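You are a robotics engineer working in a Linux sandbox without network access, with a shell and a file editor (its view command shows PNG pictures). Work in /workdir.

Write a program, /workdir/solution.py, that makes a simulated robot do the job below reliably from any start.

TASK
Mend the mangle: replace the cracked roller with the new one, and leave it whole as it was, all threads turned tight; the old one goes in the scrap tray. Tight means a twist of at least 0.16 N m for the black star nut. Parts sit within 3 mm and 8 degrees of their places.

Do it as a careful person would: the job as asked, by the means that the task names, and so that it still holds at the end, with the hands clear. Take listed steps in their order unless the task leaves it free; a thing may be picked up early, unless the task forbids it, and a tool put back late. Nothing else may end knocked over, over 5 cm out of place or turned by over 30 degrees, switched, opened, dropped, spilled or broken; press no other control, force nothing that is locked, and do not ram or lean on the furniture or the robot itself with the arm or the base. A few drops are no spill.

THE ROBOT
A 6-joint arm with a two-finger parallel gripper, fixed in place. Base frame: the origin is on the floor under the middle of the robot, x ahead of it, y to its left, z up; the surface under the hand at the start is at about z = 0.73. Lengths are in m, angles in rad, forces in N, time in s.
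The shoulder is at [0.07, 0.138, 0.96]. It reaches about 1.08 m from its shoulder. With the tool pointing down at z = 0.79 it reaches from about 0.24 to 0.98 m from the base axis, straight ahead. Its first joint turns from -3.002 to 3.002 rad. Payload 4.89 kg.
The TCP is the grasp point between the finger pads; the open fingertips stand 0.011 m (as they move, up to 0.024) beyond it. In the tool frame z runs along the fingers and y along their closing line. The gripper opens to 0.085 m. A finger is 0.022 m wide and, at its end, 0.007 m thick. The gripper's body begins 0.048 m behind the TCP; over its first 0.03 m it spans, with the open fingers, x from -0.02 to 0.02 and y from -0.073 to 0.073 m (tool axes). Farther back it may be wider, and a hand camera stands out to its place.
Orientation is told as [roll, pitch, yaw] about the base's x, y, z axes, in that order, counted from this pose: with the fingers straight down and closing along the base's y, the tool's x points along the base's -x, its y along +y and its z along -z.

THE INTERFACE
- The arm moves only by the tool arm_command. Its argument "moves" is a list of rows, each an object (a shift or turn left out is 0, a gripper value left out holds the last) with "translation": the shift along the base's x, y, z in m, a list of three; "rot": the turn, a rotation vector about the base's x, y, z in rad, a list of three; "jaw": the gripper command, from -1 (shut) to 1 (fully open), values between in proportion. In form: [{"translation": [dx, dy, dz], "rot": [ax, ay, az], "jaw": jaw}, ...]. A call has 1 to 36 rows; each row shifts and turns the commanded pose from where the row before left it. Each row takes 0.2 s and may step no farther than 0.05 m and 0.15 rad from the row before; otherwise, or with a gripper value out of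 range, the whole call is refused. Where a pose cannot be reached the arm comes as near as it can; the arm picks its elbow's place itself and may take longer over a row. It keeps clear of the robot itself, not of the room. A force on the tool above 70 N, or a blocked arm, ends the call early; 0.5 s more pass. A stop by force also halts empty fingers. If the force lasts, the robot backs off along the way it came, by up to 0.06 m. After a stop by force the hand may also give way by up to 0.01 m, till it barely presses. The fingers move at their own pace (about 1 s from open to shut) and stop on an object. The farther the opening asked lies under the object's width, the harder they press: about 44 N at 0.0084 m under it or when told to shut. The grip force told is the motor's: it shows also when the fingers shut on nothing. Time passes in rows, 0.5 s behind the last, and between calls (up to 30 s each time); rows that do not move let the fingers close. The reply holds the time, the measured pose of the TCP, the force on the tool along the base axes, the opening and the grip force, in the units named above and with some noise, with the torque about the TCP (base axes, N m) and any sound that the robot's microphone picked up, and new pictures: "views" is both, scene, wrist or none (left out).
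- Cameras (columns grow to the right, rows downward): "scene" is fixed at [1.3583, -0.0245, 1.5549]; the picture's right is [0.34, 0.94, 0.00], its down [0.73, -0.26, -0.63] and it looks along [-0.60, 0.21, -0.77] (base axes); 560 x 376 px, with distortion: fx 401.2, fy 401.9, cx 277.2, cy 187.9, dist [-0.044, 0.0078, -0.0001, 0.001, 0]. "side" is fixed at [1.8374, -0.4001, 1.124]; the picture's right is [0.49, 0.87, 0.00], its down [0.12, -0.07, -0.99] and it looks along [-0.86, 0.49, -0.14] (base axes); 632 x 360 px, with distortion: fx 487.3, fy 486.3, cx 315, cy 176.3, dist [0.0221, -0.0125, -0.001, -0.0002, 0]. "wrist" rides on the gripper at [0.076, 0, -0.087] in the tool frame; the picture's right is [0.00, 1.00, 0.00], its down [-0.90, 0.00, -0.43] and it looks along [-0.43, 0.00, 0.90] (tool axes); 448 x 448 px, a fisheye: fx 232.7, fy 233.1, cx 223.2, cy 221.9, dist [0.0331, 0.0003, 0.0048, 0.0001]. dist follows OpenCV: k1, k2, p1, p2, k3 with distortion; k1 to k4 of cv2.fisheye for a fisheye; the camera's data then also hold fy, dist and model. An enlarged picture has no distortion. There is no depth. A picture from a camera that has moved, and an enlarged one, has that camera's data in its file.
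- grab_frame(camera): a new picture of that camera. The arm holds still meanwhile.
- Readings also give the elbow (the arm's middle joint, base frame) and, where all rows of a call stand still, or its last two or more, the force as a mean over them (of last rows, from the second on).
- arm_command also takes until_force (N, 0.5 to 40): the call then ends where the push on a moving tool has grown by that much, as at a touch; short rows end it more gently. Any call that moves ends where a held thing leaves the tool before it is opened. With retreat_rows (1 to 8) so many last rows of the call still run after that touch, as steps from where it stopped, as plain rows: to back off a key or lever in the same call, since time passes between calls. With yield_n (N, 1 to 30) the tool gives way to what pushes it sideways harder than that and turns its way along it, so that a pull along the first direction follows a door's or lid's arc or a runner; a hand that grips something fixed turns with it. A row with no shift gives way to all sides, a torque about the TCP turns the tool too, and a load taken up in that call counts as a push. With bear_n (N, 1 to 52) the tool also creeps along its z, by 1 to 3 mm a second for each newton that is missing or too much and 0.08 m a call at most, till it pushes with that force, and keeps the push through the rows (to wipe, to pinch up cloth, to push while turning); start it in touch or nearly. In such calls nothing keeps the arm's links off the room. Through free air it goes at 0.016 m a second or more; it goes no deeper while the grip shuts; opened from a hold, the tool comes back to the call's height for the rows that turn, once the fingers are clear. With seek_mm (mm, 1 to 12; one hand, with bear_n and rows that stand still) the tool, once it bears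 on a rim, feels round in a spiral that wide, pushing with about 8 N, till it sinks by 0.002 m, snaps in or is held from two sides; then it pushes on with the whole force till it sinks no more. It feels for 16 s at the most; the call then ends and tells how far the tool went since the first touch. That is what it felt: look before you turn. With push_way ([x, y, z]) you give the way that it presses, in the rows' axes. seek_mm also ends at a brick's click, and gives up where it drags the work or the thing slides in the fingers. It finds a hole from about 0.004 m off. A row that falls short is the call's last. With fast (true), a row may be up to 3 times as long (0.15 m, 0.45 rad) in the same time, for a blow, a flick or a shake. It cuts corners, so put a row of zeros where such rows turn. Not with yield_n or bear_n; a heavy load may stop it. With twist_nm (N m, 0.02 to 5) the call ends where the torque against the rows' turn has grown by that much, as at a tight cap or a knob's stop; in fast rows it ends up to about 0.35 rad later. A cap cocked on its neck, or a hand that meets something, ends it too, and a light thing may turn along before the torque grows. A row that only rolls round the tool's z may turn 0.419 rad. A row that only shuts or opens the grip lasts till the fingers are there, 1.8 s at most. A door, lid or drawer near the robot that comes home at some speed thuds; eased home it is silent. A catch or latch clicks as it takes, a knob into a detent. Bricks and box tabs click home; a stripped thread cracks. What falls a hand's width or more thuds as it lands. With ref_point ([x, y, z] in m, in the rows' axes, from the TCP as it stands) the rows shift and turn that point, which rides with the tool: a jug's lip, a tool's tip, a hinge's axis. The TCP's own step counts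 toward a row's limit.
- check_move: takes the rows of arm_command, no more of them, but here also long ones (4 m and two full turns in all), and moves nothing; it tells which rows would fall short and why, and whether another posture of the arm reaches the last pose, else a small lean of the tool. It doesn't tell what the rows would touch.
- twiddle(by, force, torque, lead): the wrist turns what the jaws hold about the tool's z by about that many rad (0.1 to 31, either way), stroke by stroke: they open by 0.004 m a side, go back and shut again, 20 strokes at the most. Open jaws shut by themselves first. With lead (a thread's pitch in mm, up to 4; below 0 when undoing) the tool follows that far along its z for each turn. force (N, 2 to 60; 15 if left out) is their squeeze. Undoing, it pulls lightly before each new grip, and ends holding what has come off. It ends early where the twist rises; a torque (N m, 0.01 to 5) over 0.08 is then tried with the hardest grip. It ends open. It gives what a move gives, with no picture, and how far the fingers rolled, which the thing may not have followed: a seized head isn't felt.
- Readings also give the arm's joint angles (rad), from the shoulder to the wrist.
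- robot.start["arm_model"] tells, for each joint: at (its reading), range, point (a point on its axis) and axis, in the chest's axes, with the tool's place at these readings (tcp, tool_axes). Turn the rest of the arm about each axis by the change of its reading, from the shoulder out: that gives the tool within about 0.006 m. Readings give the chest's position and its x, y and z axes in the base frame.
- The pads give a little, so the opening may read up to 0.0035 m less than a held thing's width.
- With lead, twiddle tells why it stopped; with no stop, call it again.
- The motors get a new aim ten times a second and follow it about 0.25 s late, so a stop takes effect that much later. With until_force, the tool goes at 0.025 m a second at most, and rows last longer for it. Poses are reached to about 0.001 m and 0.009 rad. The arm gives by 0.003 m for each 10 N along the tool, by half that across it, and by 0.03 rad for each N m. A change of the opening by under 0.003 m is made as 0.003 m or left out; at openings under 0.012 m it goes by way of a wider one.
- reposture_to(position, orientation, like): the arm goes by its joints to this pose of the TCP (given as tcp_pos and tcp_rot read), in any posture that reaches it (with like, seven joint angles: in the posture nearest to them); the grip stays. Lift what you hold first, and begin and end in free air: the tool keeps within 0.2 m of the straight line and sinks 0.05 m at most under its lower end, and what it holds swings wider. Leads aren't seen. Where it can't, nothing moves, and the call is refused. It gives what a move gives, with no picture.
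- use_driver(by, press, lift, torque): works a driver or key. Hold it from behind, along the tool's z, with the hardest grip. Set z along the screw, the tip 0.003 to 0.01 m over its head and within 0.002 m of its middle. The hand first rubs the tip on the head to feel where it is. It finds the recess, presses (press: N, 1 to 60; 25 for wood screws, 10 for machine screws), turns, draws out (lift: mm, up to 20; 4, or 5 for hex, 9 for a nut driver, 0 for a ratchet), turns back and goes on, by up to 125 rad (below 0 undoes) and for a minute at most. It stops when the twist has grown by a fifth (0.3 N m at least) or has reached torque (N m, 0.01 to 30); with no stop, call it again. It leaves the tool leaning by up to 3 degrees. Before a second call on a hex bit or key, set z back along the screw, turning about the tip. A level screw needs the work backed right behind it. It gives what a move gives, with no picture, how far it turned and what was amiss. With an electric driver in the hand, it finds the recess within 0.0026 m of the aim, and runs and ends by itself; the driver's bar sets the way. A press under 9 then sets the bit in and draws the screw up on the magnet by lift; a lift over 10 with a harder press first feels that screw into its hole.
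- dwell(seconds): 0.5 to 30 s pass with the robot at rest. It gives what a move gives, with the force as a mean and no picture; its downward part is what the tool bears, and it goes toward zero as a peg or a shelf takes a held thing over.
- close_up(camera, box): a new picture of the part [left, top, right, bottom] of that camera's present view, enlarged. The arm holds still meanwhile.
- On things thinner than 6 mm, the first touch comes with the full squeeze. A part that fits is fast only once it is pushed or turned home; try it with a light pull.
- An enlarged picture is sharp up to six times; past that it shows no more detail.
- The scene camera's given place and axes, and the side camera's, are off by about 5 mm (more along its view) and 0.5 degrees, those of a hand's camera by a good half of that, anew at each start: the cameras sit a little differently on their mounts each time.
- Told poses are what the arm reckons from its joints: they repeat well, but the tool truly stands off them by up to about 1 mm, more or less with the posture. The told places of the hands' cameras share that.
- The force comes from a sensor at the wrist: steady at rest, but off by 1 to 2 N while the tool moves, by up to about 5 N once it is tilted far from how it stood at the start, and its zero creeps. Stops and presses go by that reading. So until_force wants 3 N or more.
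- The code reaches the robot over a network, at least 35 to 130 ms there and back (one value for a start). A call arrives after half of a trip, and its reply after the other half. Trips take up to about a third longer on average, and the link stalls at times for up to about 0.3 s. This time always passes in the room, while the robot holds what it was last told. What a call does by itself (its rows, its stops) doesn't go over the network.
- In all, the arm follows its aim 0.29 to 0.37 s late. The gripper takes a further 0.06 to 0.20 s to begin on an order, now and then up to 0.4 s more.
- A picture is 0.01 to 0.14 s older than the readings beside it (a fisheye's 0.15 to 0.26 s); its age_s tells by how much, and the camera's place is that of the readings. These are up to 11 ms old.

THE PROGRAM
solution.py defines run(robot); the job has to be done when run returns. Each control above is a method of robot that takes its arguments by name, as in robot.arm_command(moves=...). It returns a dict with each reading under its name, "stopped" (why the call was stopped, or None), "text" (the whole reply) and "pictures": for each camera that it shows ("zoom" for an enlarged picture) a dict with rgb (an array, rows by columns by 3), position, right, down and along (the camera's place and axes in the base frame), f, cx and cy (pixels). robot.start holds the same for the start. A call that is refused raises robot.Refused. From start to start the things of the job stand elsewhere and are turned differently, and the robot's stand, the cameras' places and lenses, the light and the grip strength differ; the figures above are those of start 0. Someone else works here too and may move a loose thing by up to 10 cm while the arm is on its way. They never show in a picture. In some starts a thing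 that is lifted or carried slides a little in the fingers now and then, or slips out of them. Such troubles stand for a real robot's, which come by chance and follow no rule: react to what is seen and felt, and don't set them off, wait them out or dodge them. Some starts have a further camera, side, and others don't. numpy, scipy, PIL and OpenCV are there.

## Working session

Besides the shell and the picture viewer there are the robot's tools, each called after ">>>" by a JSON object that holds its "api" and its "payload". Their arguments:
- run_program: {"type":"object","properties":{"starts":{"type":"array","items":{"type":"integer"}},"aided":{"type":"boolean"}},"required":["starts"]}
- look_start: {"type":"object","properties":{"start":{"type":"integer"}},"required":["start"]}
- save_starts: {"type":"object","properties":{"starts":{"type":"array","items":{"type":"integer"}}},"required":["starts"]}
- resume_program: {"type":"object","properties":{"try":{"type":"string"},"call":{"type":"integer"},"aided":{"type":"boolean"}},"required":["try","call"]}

Start 0 reads:
t: 0.0
tcp_pos: [0.5521, 0.097, 1.0538]
tcp_rot: [0.0, 0.0, 0.0]
wrist_force: [-0.2, 0.2, -0.1]
moment: [-0.02, -0.03, 0.01]
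gripper_width: 0.0853
grasp_force: 0.2
joint angles: [-0.077, 0.003, 0.0, 1.796, 1.799, 1.571, -0.077]
elbow: [0.0619, 0.0071, 1.3851]
chest position: [0.0, -0.0, 0.9599]
chest axes: [[1.0, 0.0004, 0.0], [-0.0004, 1.0, 0.0], [0.0, 0.0, 1.0]]
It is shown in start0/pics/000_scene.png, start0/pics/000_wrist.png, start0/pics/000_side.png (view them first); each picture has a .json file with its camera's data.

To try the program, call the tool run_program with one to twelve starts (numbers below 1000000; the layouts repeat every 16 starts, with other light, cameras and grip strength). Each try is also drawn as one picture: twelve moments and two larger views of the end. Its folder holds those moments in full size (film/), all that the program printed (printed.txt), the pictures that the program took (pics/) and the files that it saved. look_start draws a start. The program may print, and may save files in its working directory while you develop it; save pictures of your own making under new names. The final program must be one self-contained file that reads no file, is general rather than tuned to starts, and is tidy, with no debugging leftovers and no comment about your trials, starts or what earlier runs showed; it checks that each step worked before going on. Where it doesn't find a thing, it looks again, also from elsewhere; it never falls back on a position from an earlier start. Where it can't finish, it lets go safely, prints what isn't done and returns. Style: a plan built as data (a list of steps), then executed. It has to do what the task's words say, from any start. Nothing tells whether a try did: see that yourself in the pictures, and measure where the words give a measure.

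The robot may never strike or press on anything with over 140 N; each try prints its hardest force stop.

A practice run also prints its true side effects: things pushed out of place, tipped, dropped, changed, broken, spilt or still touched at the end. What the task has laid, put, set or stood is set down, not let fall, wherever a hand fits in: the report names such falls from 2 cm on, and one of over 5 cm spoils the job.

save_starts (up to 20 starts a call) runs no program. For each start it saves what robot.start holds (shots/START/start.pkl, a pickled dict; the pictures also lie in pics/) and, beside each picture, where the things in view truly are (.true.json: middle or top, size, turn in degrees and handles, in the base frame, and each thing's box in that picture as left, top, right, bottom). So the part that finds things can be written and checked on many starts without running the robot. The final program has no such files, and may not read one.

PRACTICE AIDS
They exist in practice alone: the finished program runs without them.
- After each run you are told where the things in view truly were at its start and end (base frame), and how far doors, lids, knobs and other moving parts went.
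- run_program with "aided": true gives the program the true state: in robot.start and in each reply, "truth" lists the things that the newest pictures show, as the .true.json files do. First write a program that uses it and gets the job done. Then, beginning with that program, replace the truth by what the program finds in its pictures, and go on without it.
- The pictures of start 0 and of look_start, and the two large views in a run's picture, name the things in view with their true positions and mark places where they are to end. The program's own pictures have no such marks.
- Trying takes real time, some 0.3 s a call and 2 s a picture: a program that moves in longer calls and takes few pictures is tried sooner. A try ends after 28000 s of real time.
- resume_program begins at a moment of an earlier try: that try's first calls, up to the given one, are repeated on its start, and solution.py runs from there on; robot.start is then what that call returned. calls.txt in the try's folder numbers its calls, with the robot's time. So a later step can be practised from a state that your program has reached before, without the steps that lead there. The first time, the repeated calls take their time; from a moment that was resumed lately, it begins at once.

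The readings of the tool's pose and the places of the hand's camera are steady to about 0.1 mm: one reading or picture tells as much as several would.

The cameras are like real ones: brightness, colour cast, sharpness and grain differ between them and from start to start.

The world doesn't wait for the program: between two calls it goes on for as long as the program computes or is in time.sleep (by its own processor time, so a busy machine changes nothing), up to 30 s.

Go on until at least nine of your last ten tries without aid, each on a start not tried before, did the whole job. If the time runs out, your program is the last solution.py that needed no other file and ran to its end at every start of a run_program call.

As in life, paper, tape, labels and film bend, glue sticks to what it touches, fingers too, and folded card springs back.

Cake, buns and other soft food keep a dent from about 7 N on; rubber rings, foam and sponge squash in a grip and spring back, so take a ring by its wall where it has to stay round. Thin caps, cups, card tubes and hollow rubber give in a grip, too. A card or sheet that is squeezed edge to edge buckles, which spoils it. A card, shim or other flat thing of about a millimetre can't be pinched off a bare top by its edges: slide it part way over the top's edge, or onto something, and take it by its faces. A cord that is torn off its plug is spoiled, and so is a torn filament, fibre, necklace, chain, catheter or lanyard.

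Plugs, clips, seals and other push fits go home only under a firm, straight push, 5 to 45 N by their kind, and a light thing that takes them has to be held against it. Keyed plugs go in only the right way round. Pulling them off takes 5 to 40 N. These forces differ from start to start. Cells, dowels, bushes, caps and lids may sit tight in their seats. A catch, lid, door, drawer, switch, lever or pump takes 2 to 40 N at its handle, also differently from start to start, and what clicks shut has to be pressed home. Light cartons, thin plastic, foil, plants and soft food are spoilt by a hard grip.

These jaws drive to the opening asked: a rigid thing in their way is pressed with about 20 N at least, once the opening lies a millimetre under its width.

```bash
cd /workdir && ls -laR . | head -50 && cat start0/pics/*.json; nproc; free -g; python3 -c "import cv2, scipy, numpy; print(cv2.__version__, scipy.__version__, numpy.__version__)"; pip list 2>/dev/null
```

```text
.:
total 16
drwxr-xr-x  4 agent agent 4096 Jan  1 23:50 .
drwxr-xr-x 22 root  root  4096 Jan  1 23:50 ..
drwxr-xr-x  2 agent agent 4096 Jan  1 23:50 pics
drwxr-xr-x  3 agent agent 4096 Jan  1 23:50 start0

./pics:
total 8
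drwxr-xr-x 2 agent agent 4096 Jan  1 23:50 .
drwxr-xr-x 4 agent agent 4096 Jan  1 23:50 ..

./start0:
total 12
drwxr-xr-x 3 agent agent 4096 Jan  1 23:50 .
drwxr-xr-x 4 agent agent 4096 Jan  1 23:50 ..
drwxr-xr-x 2 agent agent 4096 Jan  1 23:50 pics

./start0/pics:
total 976
drwxr-xr-x 2 agent agent   4096 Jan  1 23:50 .
drwxr-xr-x 3 agent agent   4096 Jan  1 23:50 ..
-rw-r--r-- 1 agent agent    275 Jan  1  1970 000_scene.json
-rw-r--r-- 1 agent agent 324139 Jan  1  1970 000_scene.png
-rw-r--r-- 1 agent agent    272 Jan  1  1970 000_side.json
-rw-r--r-- 1 agent agent 363184 Jan  1  1970 000_side.png
-rw-r--r-- 1 agent agent    269 Jan  1  1970 000_wrist.json
-rw-r--r-- 1 agent agent 285479 Jan  1  1970 000_wrist.png
{"position": [1.3583, -0.0245, 1.5549], "right": [0.3377, 0.9413, 0.0], "down": [0.7291, -0.2616, -0.6324], "along": [-0.5952, 0.2136, -0.7746], "f": 401.2, "cx": 277.2, "cy": 187.9, "fy": 401.9, "dist": [-0.044, 0.0078, -0.0001, 0.001, 0], "model": "radial", "age_s": 0.115}{"position": [1.8374, -0.4001, 1.124], "right": [0.4949, 0.869, 0.0], "down": [0.1247, -0.071, -0.9896], "along": [-0.86, 0.4897, -0.1435], "f": 487.3, "cx": 315.0, "cy": 176.3, "fy": 486.3, "dist": [0.0221, -0.0125, -0.001, -0.0002, 0], "model": "radial", "age_s": 0.109}{"position": [0.4755, 0.097, 1.1403], "right": [-0.0006, 1.0, 0.0001], "down": [0.9029, 0.0006, 0.4299], "along": [0.4299, 0.0003, -0.9029], "f": 232.7, "cx": 223.2, "cy": 221.9, "fy": 233.1, "dist": [0.0331, 0.0003, 0.0048, 0.0001], "model": "fisheye", "age_s": 0.234}2
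               total        used        free      shared  buff/cache   available
Mem:               3           0           3           0           0           3
Swap:              0           0           0
4.12.0 1.16.1 2.3.5
```

View /workdir/start0/pics/000_scene.png

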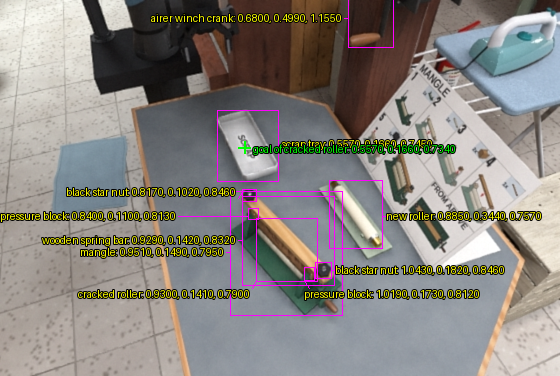

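View /workdir/start0/pics/000_wrist.png

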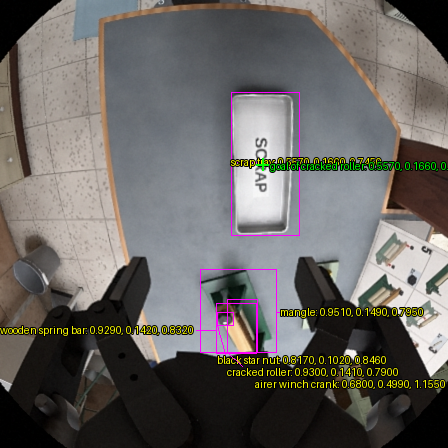

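View /workdir/start0/pics/000_side.png

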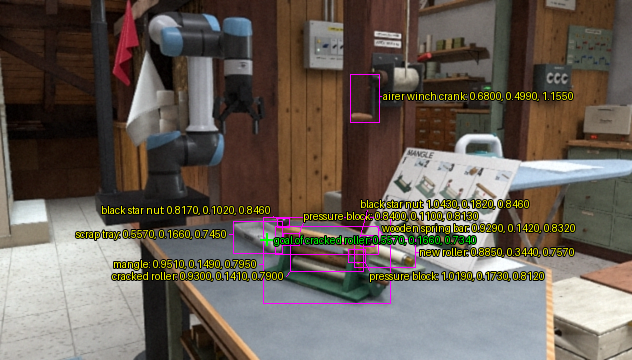

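>>> {"api": "save_starts", "payload": {"starts": [0,1,2,3,4,5,6,7,8,9,10,11,12,13,14,15]}}

```text
shots/0: start.pkl, pics/000_scene.true.json, pics/000_wrist.true.json, pics/000_side.true.json
shots/1: start.pkl, pics/000_scene.true.json, pics/000_wrist.true.json, pics/000_side.true.json
shots/2: start.pkl, pics/000_scene.true.json, pics/000_wrist.true.json, pics/000_side.true.json
shots/3: start.pkl, pics/000_scene.true.json, pics/000_wrist.true.json, pics/000_side.true.json
shots/4: start.pkl, pics/000_scene.true.json, pics/000_wrist.true.json, pics/000_side.true.json
shots/5: start.pkl, pics/000_scene.true.json, pics/000_wrist.true.json, pics/000_side.true.json
shots/6: start.pkl, pics/000_scene.true.json, pics/000_wrist.true.json, pics/000_side.true.json
shots/7: start.pkl, pics/000_scene.true.json, pics/000_wrist.true.json, pics/000_side.true.json
shots/8: start.pkl, pics/000_scene.true.json, pics/000_wrist.true.json, pics/000_side.true.json
shots/9: start.pkl, pics/000_scene.true.json, pics/000_wrist.true.json, pics/000_side.true.json
shots/10: start.pkl, pics/000_scene.true.json, pics/000_wrist.true.json, pics/000_side.true.json
shots/11: start.pkl, pics/000_scene.true.json, pics/000_wrist.true.json, pics/000_side.true.json
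shots/12: start.pkl, pics/000_scene.true.json, pics/000_wrist.true.json, pics/000_side.true.json
shots/13: start.pkl, pics/000_scene.true.json, pics/000_wrist.true.json, pics/000_side.true.json
shots/14: start.pkl, pics/000_scene.true.json, pics/000_wrist.true.json, pics/000_side.true.json
shots/15: start.pkl, pics/000_scene.true.json, pics/000_wrist.true.json, pics/000_side.true.json
```

```bash
cd /workdir && cat > solution.py <<'EOF'
import pickle
def run(robot):
    print({k:v for k,v in robot.start.items() if k not in ('pictures',)})
    r = robot.close_up(camera='scene', box=[360,50,560,270])
    print(r['text'])
    print({k:(v if k!='rgb' else v.shape) for k,v in r['pictures']['zoom'].items()})
    robot.close_up(camera='scene', box=[390,50,490,150])
    robot.close_up(camera='scene', box=[440,100,540,200])
    robot.close_up(camera='scene', box=[360,110,460,210])
    robot.close_up(camera='scene', box=[400,165,500,265])
    robot.close_up(camera='scene', box=[220,180,360,320])
    robot.close_up(camera='scene', box=[310,170,400,260])
    robot.close_up(camera='side', box=[255,205,420,310])
    robot.close_up(camera='side', box=[320,230,400,310])
    robot.close_up(camera='side', box=[380,140,530,260])
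EOF
```

```text
(no output)
```

>>> {"api": "run_program", "payload": {"starts": [0], "aided": true}}

```text
start 0: the program ran to its end; ended at 0 s after 10 calls; force stops 0; side effects: none; picture: runs/002_start0/film.png
truly, at the start (base frame, m): mangle middle [0.951, 0.149, 0.795], turned 20.0 degrees; new roller middle [0.885, 0.344, 0.757], turned 6.0 degrees; pressure block middle [0.84, 0.11, 0.813], turned 20.0 degrees; pressure block middle [1.019, 0.173, 0.812], turned 20.0 degrees; wooden spring bar middle [0.929, 0.142, 0.832], turned 20.0 degrees; black star nut middle [0.817, 0.102, 0.846], turned 20.0 degrees; black star nut middle [1.043, 0.182, 0.846], turned 20.0 degrees; cracked roller middle [0.93, 0.141, 0.79], turned 20.0 degrees; scrap tray top [0.557, 0.166, 0.734], turned 3.0 degrees; scrap tray middle [0.557, 0.166, 0.745], turned 3.0 degrees; airer winch crank middle [0.68, 0.499, 1.155], turned to 0.0 degrees (shut 0.0, open 1440.0)
truly, at the end (base frame, m): mangle middle [0.951, 0.149, 0.795], turned 20.0 degrees; new roller middle [0.885, 0.344, 0.757], turned 6.0 degrees; pressure block middle [0.84, 0.11, 0.813], turned 20.0 degrees; pressure block middle [1.019, 0.173, 0.812], turned 20.0 degrees; wooden spring bar middle [0.929, 0.142, 0.832], turned 20.0 degrees; black star nut middle [0.817, 0.102, 0.846], turned 20.0 degrees; black star nut middle [1.043, 0.182, 0.846], turned 20.0 degrees; cracked roller middle [0.93, 0.141, 0.79], turned 20.0 degrees; scrap tray top [0.557, 0.166, 0.734], turned 3.0 degrees; scrap tray middle [0.557, 0.166, 0.745], turned 3.0 degrees; airer winch crank middle [0.68, 0.499, 1.155], turned to 0.0 degrees (shut 0.0, open 1440.0)
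truly, parts that move: airer winch crank turns from 0 (shut) to 1440 (open) degrees: 0 at the start, 0 to 0 on the way, 0 at the end
name': 'new roller', 'centre': [0.885, 0.344, 0.757], 'size': [0.208, 0.03, 0.03], 'yaw': 6.0, 'tilt': 0, 'foot_top_z': [0.742, 0.772]}, {'name': 'pressure block', 'centre': [0.84, 0.11, 0.813], 'size': [0.023, 0.032, 0.026], 'yaw': 20.0, 'tilt': 3, 'foot_top_z': [0.799, 0.827]}, {'name': 'pressure block', 'centre': [1.019, 0.173, 0.812], 'size': [0.023, 0.032, 0.026], 'yaw': 20.0, 'tilt': 3, 'foot_top_z': [0.799, 0.826]}, {'name': 'wooden spring bar', 'centre': [0.929, 0.142, 0.832], 'size': [0.27, 0.028, 0.012], 'yaw': 20.0, 'tilt': 3, 'foot_top_z': [0.825, 0.838]}, {'name': 'black star nut', 'centre': [0.817, 0.102, 0.846], 'size': [0.03, 0.03, 0.016], 'yaw': 20.0, 'tilt': 0, 'foot_top_z': [0.838, 0.854]}, {'name': 'black star nut', 'centre': [1.043, 0.182, 0.846], 'size': [0.03, 0.03, 0.016], 'yaw': 20.0, 'tilt': 0, 'foot_top_z': [0.838, 0.854]}, {'name': 'cracked roller', 'centre': [0.93, 0.141, 0.79], 'size': [0.208, 0.03, 0.03], 'yaw': 20.0, 'tilt': 1, 'foot_top_z': [0.774, 0.805]}, {'name': 'scrap tray', 'top': [0.557, 0.166, 0.734], 'size': [0.24, 0.09], 'yaw': 3.0}, {'name': 'scrap tray', 'centre': [0.557, 0.166, 0.745], 'size': [0.25, 0.1, 0.03], 'yaw': 3.0, 'tilt': 0, 'foot_top_z': [0.73, 0.76]}, {'name': 'airer winch crank', 'centre': [0.68, 0.499, 1.155], 'handles': [[0.68, 0.41, 1.09]], 'moves': 'turns', 'axis': [0.0, -1.0, 0.0], 'pivot': [0.68, 0.468, 1.2], 'now': 0.0, 'shut_open': [0.0, 1440.0]}], 'arm_model': {'at': [-0.07662, 0.00436, 0.0, 1.79559, 1.79926, 1.57097, -0.07592], 'range': [[-2.96706, 2.96706], [-1.65806, 1.95477], [0.0, 0.0], [0.03491, 2.86234], [-1.15192, 4.76475], [-2.96706, 2.96706], [-3.05433, 3.05433]],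 'point': [[0.06, 0.0, 0.0], [0.0706, 0.1376, 0.0], [0.0706, 0.1376, 0.0], [0.0624, 0.0068, 0.425], [0.443, -0.0224, 0.3359], [0.4527, 0.1042, 0.3359], [0.5524, 0.0966, 0.2359]], 'axis': [[0.0, 0.0, 1.0], [0.0765, 0.9971, 0.0], [0.0, 0.0, 0.0], [0.0765, 0.9971, 0.0], [-0.0765, -0.9971, 0.0], [-0.9971, 0.0765, 0.0007], [-0.0007, -0.0001, -1.0]], 'slides': [False, False, False, False, False, False, False], 'tcp': [0.5523, 0.0966, 0.0938], 'tool_axes': [[-1.0, 0.0007, 0.0007], [0.0007, 1.0, -0.0001], [-0.0007, -0.0001, -1.0]]}}
1.67 times; it has an f, cx and cy of its own
{'position': array([ 1.3583, -0.0245,  1.5549]), 'right': array([0.3377, 0.9413, 0.    ]), 'down': array([ 0.7291, -0.2616, -0.6324]), 'along': array([-0.5952,  0.2136, -0.7746]), 'f': 670.6, 'cx': 72.2, 'cy': 235.4, 'age_s': 0.122, 'rgb': (375, 560, 3)}
```

```bash
cd /workdir && ls -R runs | head -60; cat runs/002_start0/printed.txt | cut -c1-3000; cat runs/002_start0/calls.txt; cat shots/0/pics/000_scene.true.json
```

```text
runs:
002_start0

runs/002_start0:
calls.txt
film
film.png
pics
printed.txt
solution.py

runs/002_start0/film:
00_0s.png
01_0s.png
02_0s.png
03_0s.png
04_0s.png
05_0s.png
06_0s.png
07_0s.png
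08_0s.png
09_0s.png
10_0s.png
11_0s.png

runs/002_start0/pics:
000_scene.json
000_scene.png
000_side.json
000_side.png
000_wrist.json
000_wrist.png
001_zoom.json
001_zoom.png
002_zoom.json
002_zoom.png
003_zoom.json
003_zoom.png
004_zoom.json
004_zoom.png
005_zoom.json
005_zoom.png
006_zoom.json
006_zoom.png
007_zoom.json
007_zoom.png
008_zoom.json
008_zoom.png
009_zoom.json
009_zoom.png
010_zoom.json
010_zoom.png
{'stopped': None, 'text': 't: 0.0\ntcp_pos: [0.5521, 0.097, 1.0538]\ntcp_rot: [0.0, 0.0, 0.0]\nwrist_force: [-0.2, 0.2, -0.1]\nmoment: [-0.02, -0.03, 0.01]\ngripper_width: 0.0853\ngrasp_force: 0.2\njoint angles: [-0.077, 0.003, 0.0, 1.796, 1.799, 1.571, -0.077]\nelbow: [0.0619, 0.0071, 1.3851]\nchest position: [0.0, -0.0, 0.9599]\nchest axes: [[1.0, 0.0004, 0.0], [-0.0004, 1.0, 0.0], [0.0, 0.0, 1.0]]', 't': 0.0, 'tcp_pos': [0.5521, 0.097, 1.0538], 'tcp_rot': [0.0, 0.0, 0.0], 'wrist_force': [-0.2, 0.2, -0.1], 'moment': [-0.02, -0.03, 0.01], 'gripper_width': 0.0853, 'grasp_force': 0.2, 'joint angles': [-0.077, 0.003, 0.0, 1.796, 1.799, 1.571, -0.077], 'elbow': [0.0619, 0.0071, 1.3851], 'chest position': [0.0, -0.0, 0.9599], 'chest axes': [[1.0, 0.0004, 0.0], [-0.0004, 1.0, 0.0], [0.0, 0.0, 1.0]], 'truth': [{'name': 'mangle', 'centre': [0.951, 0.149, 0.795], 'size': [0.315, 0.11, 0.13], 'yaw': 20.0, 'tilt': 0, 'foot_top_z': [0.73, 0.86]}, {'name': 'new roller', 'centre': [0.885, 0.344, 0.757], 'size': [0.208, 0.03, 0.03], 'yaw': 6.0, 'tilt': 0, 'foot_top_z': [0.742, 0.772]}, {'name': 'pressure block', 'centre': [0.84, 0.11, 0.813], 'size': [0.023, 0.032, 0.026], 'yaw': 20.0, 'tilt': 3, 'foot_top_z': [0.799, 0.827]}, {'name': 'pressure block', 'centre': [1.019, 0.173, 0.812], 'size': [0.023, 0.032, 0.026], 'yaw': 20.0, 'tilt': 3, 'foot_top_z': [0.799, 0.826]}, {'name':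 'wooden spring bar', 'centre': [0.929, 0.142, 0.832], 'size': [0.27, 0.028, 0.012], 'yaw': 20.0, 'tilt': 3, 'foot_top_z': [0.825, 0.838]}, {'name': 'black star nut', 'centre': [0.817, 0.102, 0.846], 'size': [0.03, 0.03, 0.016], 'yaw': 20.0, 'tilt': 0, 'foot_top_z': [0.838, 0.854]}, {'name': 'black star nut', 'centre': [1.043, 0.182, 0.846], 'size': [0.03, 0.03, 0.016], 'yaw': 20.0, 'tilt': 0, 'foot_top_z': [0.838, 0.854]}, {'name': 'cracked roller', 'centre': [0.93, 0.141, 0.79], 'size': [0.208, 0.03, 0.03], 'yaw': 20.0, 'tilt': 1, 'foot_top_z': [0.774, 0.805]}, {'name': 'scrap tray', 'top': [0.557, 0.166, 0.734], 'size': [0.24, 0.09], 'yaw': 3.0}, {'name': 'scrap tray', 'centre': [0.557, 0.166, 0.745], 'size': [0.25, 0.1, 0.03], 'yaw': 3.0, 'tilt': 0, 'foot_top_z': [0.73, 0.76]}, {'name': 'airer winch crank', 'centre': [0.68, 0.499, 1.155], 'handles': [[0.68, 0.41, 1.09]], 'moves': 'turns', 'axis': [0.0, -1.0, 0.0], 'pivot': [0.68, 0.468, 1.2], 'now': 0.0, 'shut_open': [0.0, 1440.0]}], 'arm_model': {'at': [-0.07662, 0.00436, 0.0, 1.79559, 1.79926, 1.57097, -0.07592], 'range': [[-2.96706, 2.96706], [-1.65806, 1.95477], [0.0, 0.0], [0.03491, 2.86234], [-1.15192, 4.76475], [-2.96706, 2.96706], [-3.05433, 3.05433]], 'point': [[0.06, 0.0, 0.0], [0.0706, 0.1376, 0.0], [0.0706, 0.1376, 0.0], [0.0624, 0.0068, 0.425], [0.443, -0.0224, 0.3359], [0.4527, 0.1042, 0.3359], [0.5524, 0.0966, 0.2359]], 'axis': [[0.0, 0.0, 1.0], [0.0765, 0.9971, 0.0], [0.0, 0.0, 0.0], [0.0765, 0.9971, 0.0], [-0.0765, -0.9971, 0.0], [-0.9971, 0.0765, 0.0007], [-0.0007, -0.0001, -1.0]], 'slides': [False, False, False, F
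1.67 times; it has an f, cx and cy of its own
{'position': array([ 1.3583, -0.0245,  1.5549]), 'right': array([0.3377, 0.9413, 0.    ]), 'down': array([ 0.7291, -0.2616, -0.6324]), 'along': array([-0.5952,  0.2136, -0.7746]), 'f': 670.6, 'cx': 72.2, 'cy': 235.4, 'age_s': 0.122, 'rgb': (375, 560, 3)}
1 0.0 s close_up
2 0.1 s close_up
3 0.1 s close_up
4 0.2 s close_up
5 0.2 s close_up
6 0.3 s close_up
7 0.3 s close_up
8 0.4 s close_up
9 0.4 s close_up
10 0.5 s close_up
{"time_s": 0.0, "things": [{"name": "mangle", "centre": [0.951, 0.149, 0.795], "size": [0.315, 0.11, 0.13], "yaw": 20.0, "tilt": 0, "foot_top_z": [0.73, 0.86], "box": [230, 191, 342, 315]}, {"name": "new roller", "centre": [0.885, 0.344, 0.757], "size": [0.208, 0.03, 0.03], "yaw": 6.0, "tilt": 0, "foot_top_z": [0.742, 0.772], "box": [329, 180, 382, 248]}, {"name": "pressure block", "centre": [0.84, 0.11, 0.813], "size": [0.023, 0.032, 0.026], "yaw": 20.0, "tilt": 3, "foot_top_z": [0.799, 0.827], "box": [248, 208, 258, 219]}, {"name": "pressure block", "centre": [1.019, 0.173, 0.812], "size": [0.023, 0.032, 0.026], "yaw": 20.0, "tilt": 3, "foot_top_z": [0.799, 0.826], "box": [304, 267, 314, 280]}, {"name": "wooden spring bar", "centre": [0.929, 0.142, 0.832], "size": [0.27, 0.028, 0.012], "yaw": 20.0, "tilt": 3, "foot_top_z": [0.825, 0.838], "box": [242, 196, 334, 285]}, {"name": "black star nut", "centre": [0.817, 0.102, 0.846], "size": [0.03, 0.03, 0.016], "yaw": 20.0, "tilt": 0, "foot_top_z": [0.838, 0.854], "box": [242, 189, 256, 201]}, {"name": "black star nut", "centre": [1.043, 0.182, 0.846], "size": [0.03, 0.03, 0.016], "yaw": 20.0, "tilt": 0, "foot_top_z": [0.838, 0.854], "box": [315, 262, 331, 278]}, {"name": "cracked roller", "centre": [0.93, 0.141, 0.79], "size": [0.208, 0.03, 0.03], "yaw": 20.0,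 "tilt": 1, "foot_top_z": [0.774, 0.805], "box": [256, 218, 317, 281]}, {"name": "scrap tray", "top": [0.557, 0.166, 0.734], "size": [0.24, 0.09], "yaw": 3.0}, {"name": "scrap tray", "centre": [0.557, 0.166, 0.745], "size": [0.25, 0.1, 0.03], "yaw": 3.0, "tilt": 0, "foot_top_z": [0.73, 0.76], "box": [217, 110, 278, 181]}, {"name": "airer winch crank", "centre": [0.68, 0.499, 1.155], "handles": [[0.68, 0.41, 1.09]], "moves": "turns", "axis": [0.0, -1.0, 0.0], "pivot": [0.68, 0.468, 1.2], "now": 0.0, "shut_open": [0.0, 1440.0], "box": [348, -6, 393, 47]}]}
```

View /workdir/runs/002_start0/pics/001_zoom.png

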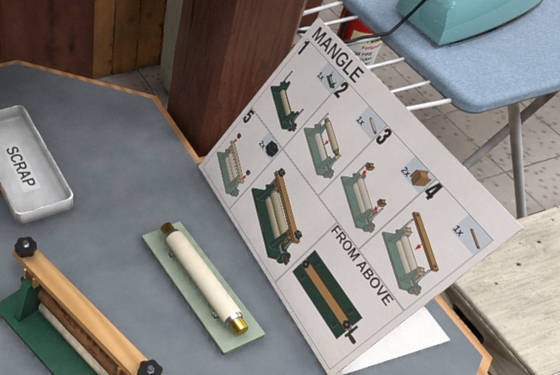

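```bash
cd /workdir && mkdir -p dev && cat > dev/mont.py <<'EOF'
import sys, cv2, numpy as np
def mont(files, out, cols=2, scale=1.0, labels=None):
    ims=[cv2.imread(f) if isinstance(f,str) else f for f in files]
    ims=[cv2.resize(i,None,fx=scale,fy=scale,interpolation=cv2.INTER_AREA if scale<1 else cv2.INTER_CUBIC) if scale!=1 else i.copy() for i in ims]
    h=max(i.shape[0] for i in ims); w=max(i.shape[1] for i in ims)
    rows=(len(ims)+cols-1)//cols
    M=np.zeros((rows*h,cols*w,3),np.uint8)
    for k,i in enumerate(ims):
        if labels: cv2.putText(i,str(labels[k]),(3,14),cv2.FONT_HERSHEY_SIMPLEX,0.5,(0,255,255),1)
        r,c=divmod(k,cols); M[r*h:r*h+i.shape[0],c*w:c*w+i.shape[1]]=i
    cv2.imwrite(out,M)
if __name__=='__main__':
    mont(sys.argv[4:],sys.argv[1],int(sys.argv[2]),float(sys.argv[3]),labels=[f.split('/')[-3][-8:]+'/'+f.split('/')[-1][:-4] for f in sys.argv[4:]])
EOF
python3 dev/mont.py dev/m.png 2 1 runs/002_start0/pics/00[2-5]_zoom.png; python3 dev/mont.py dev/m2.png 2 1 runs/002_start0/pics/00[6-9]_zoom.png
```

```text
(no output)
```

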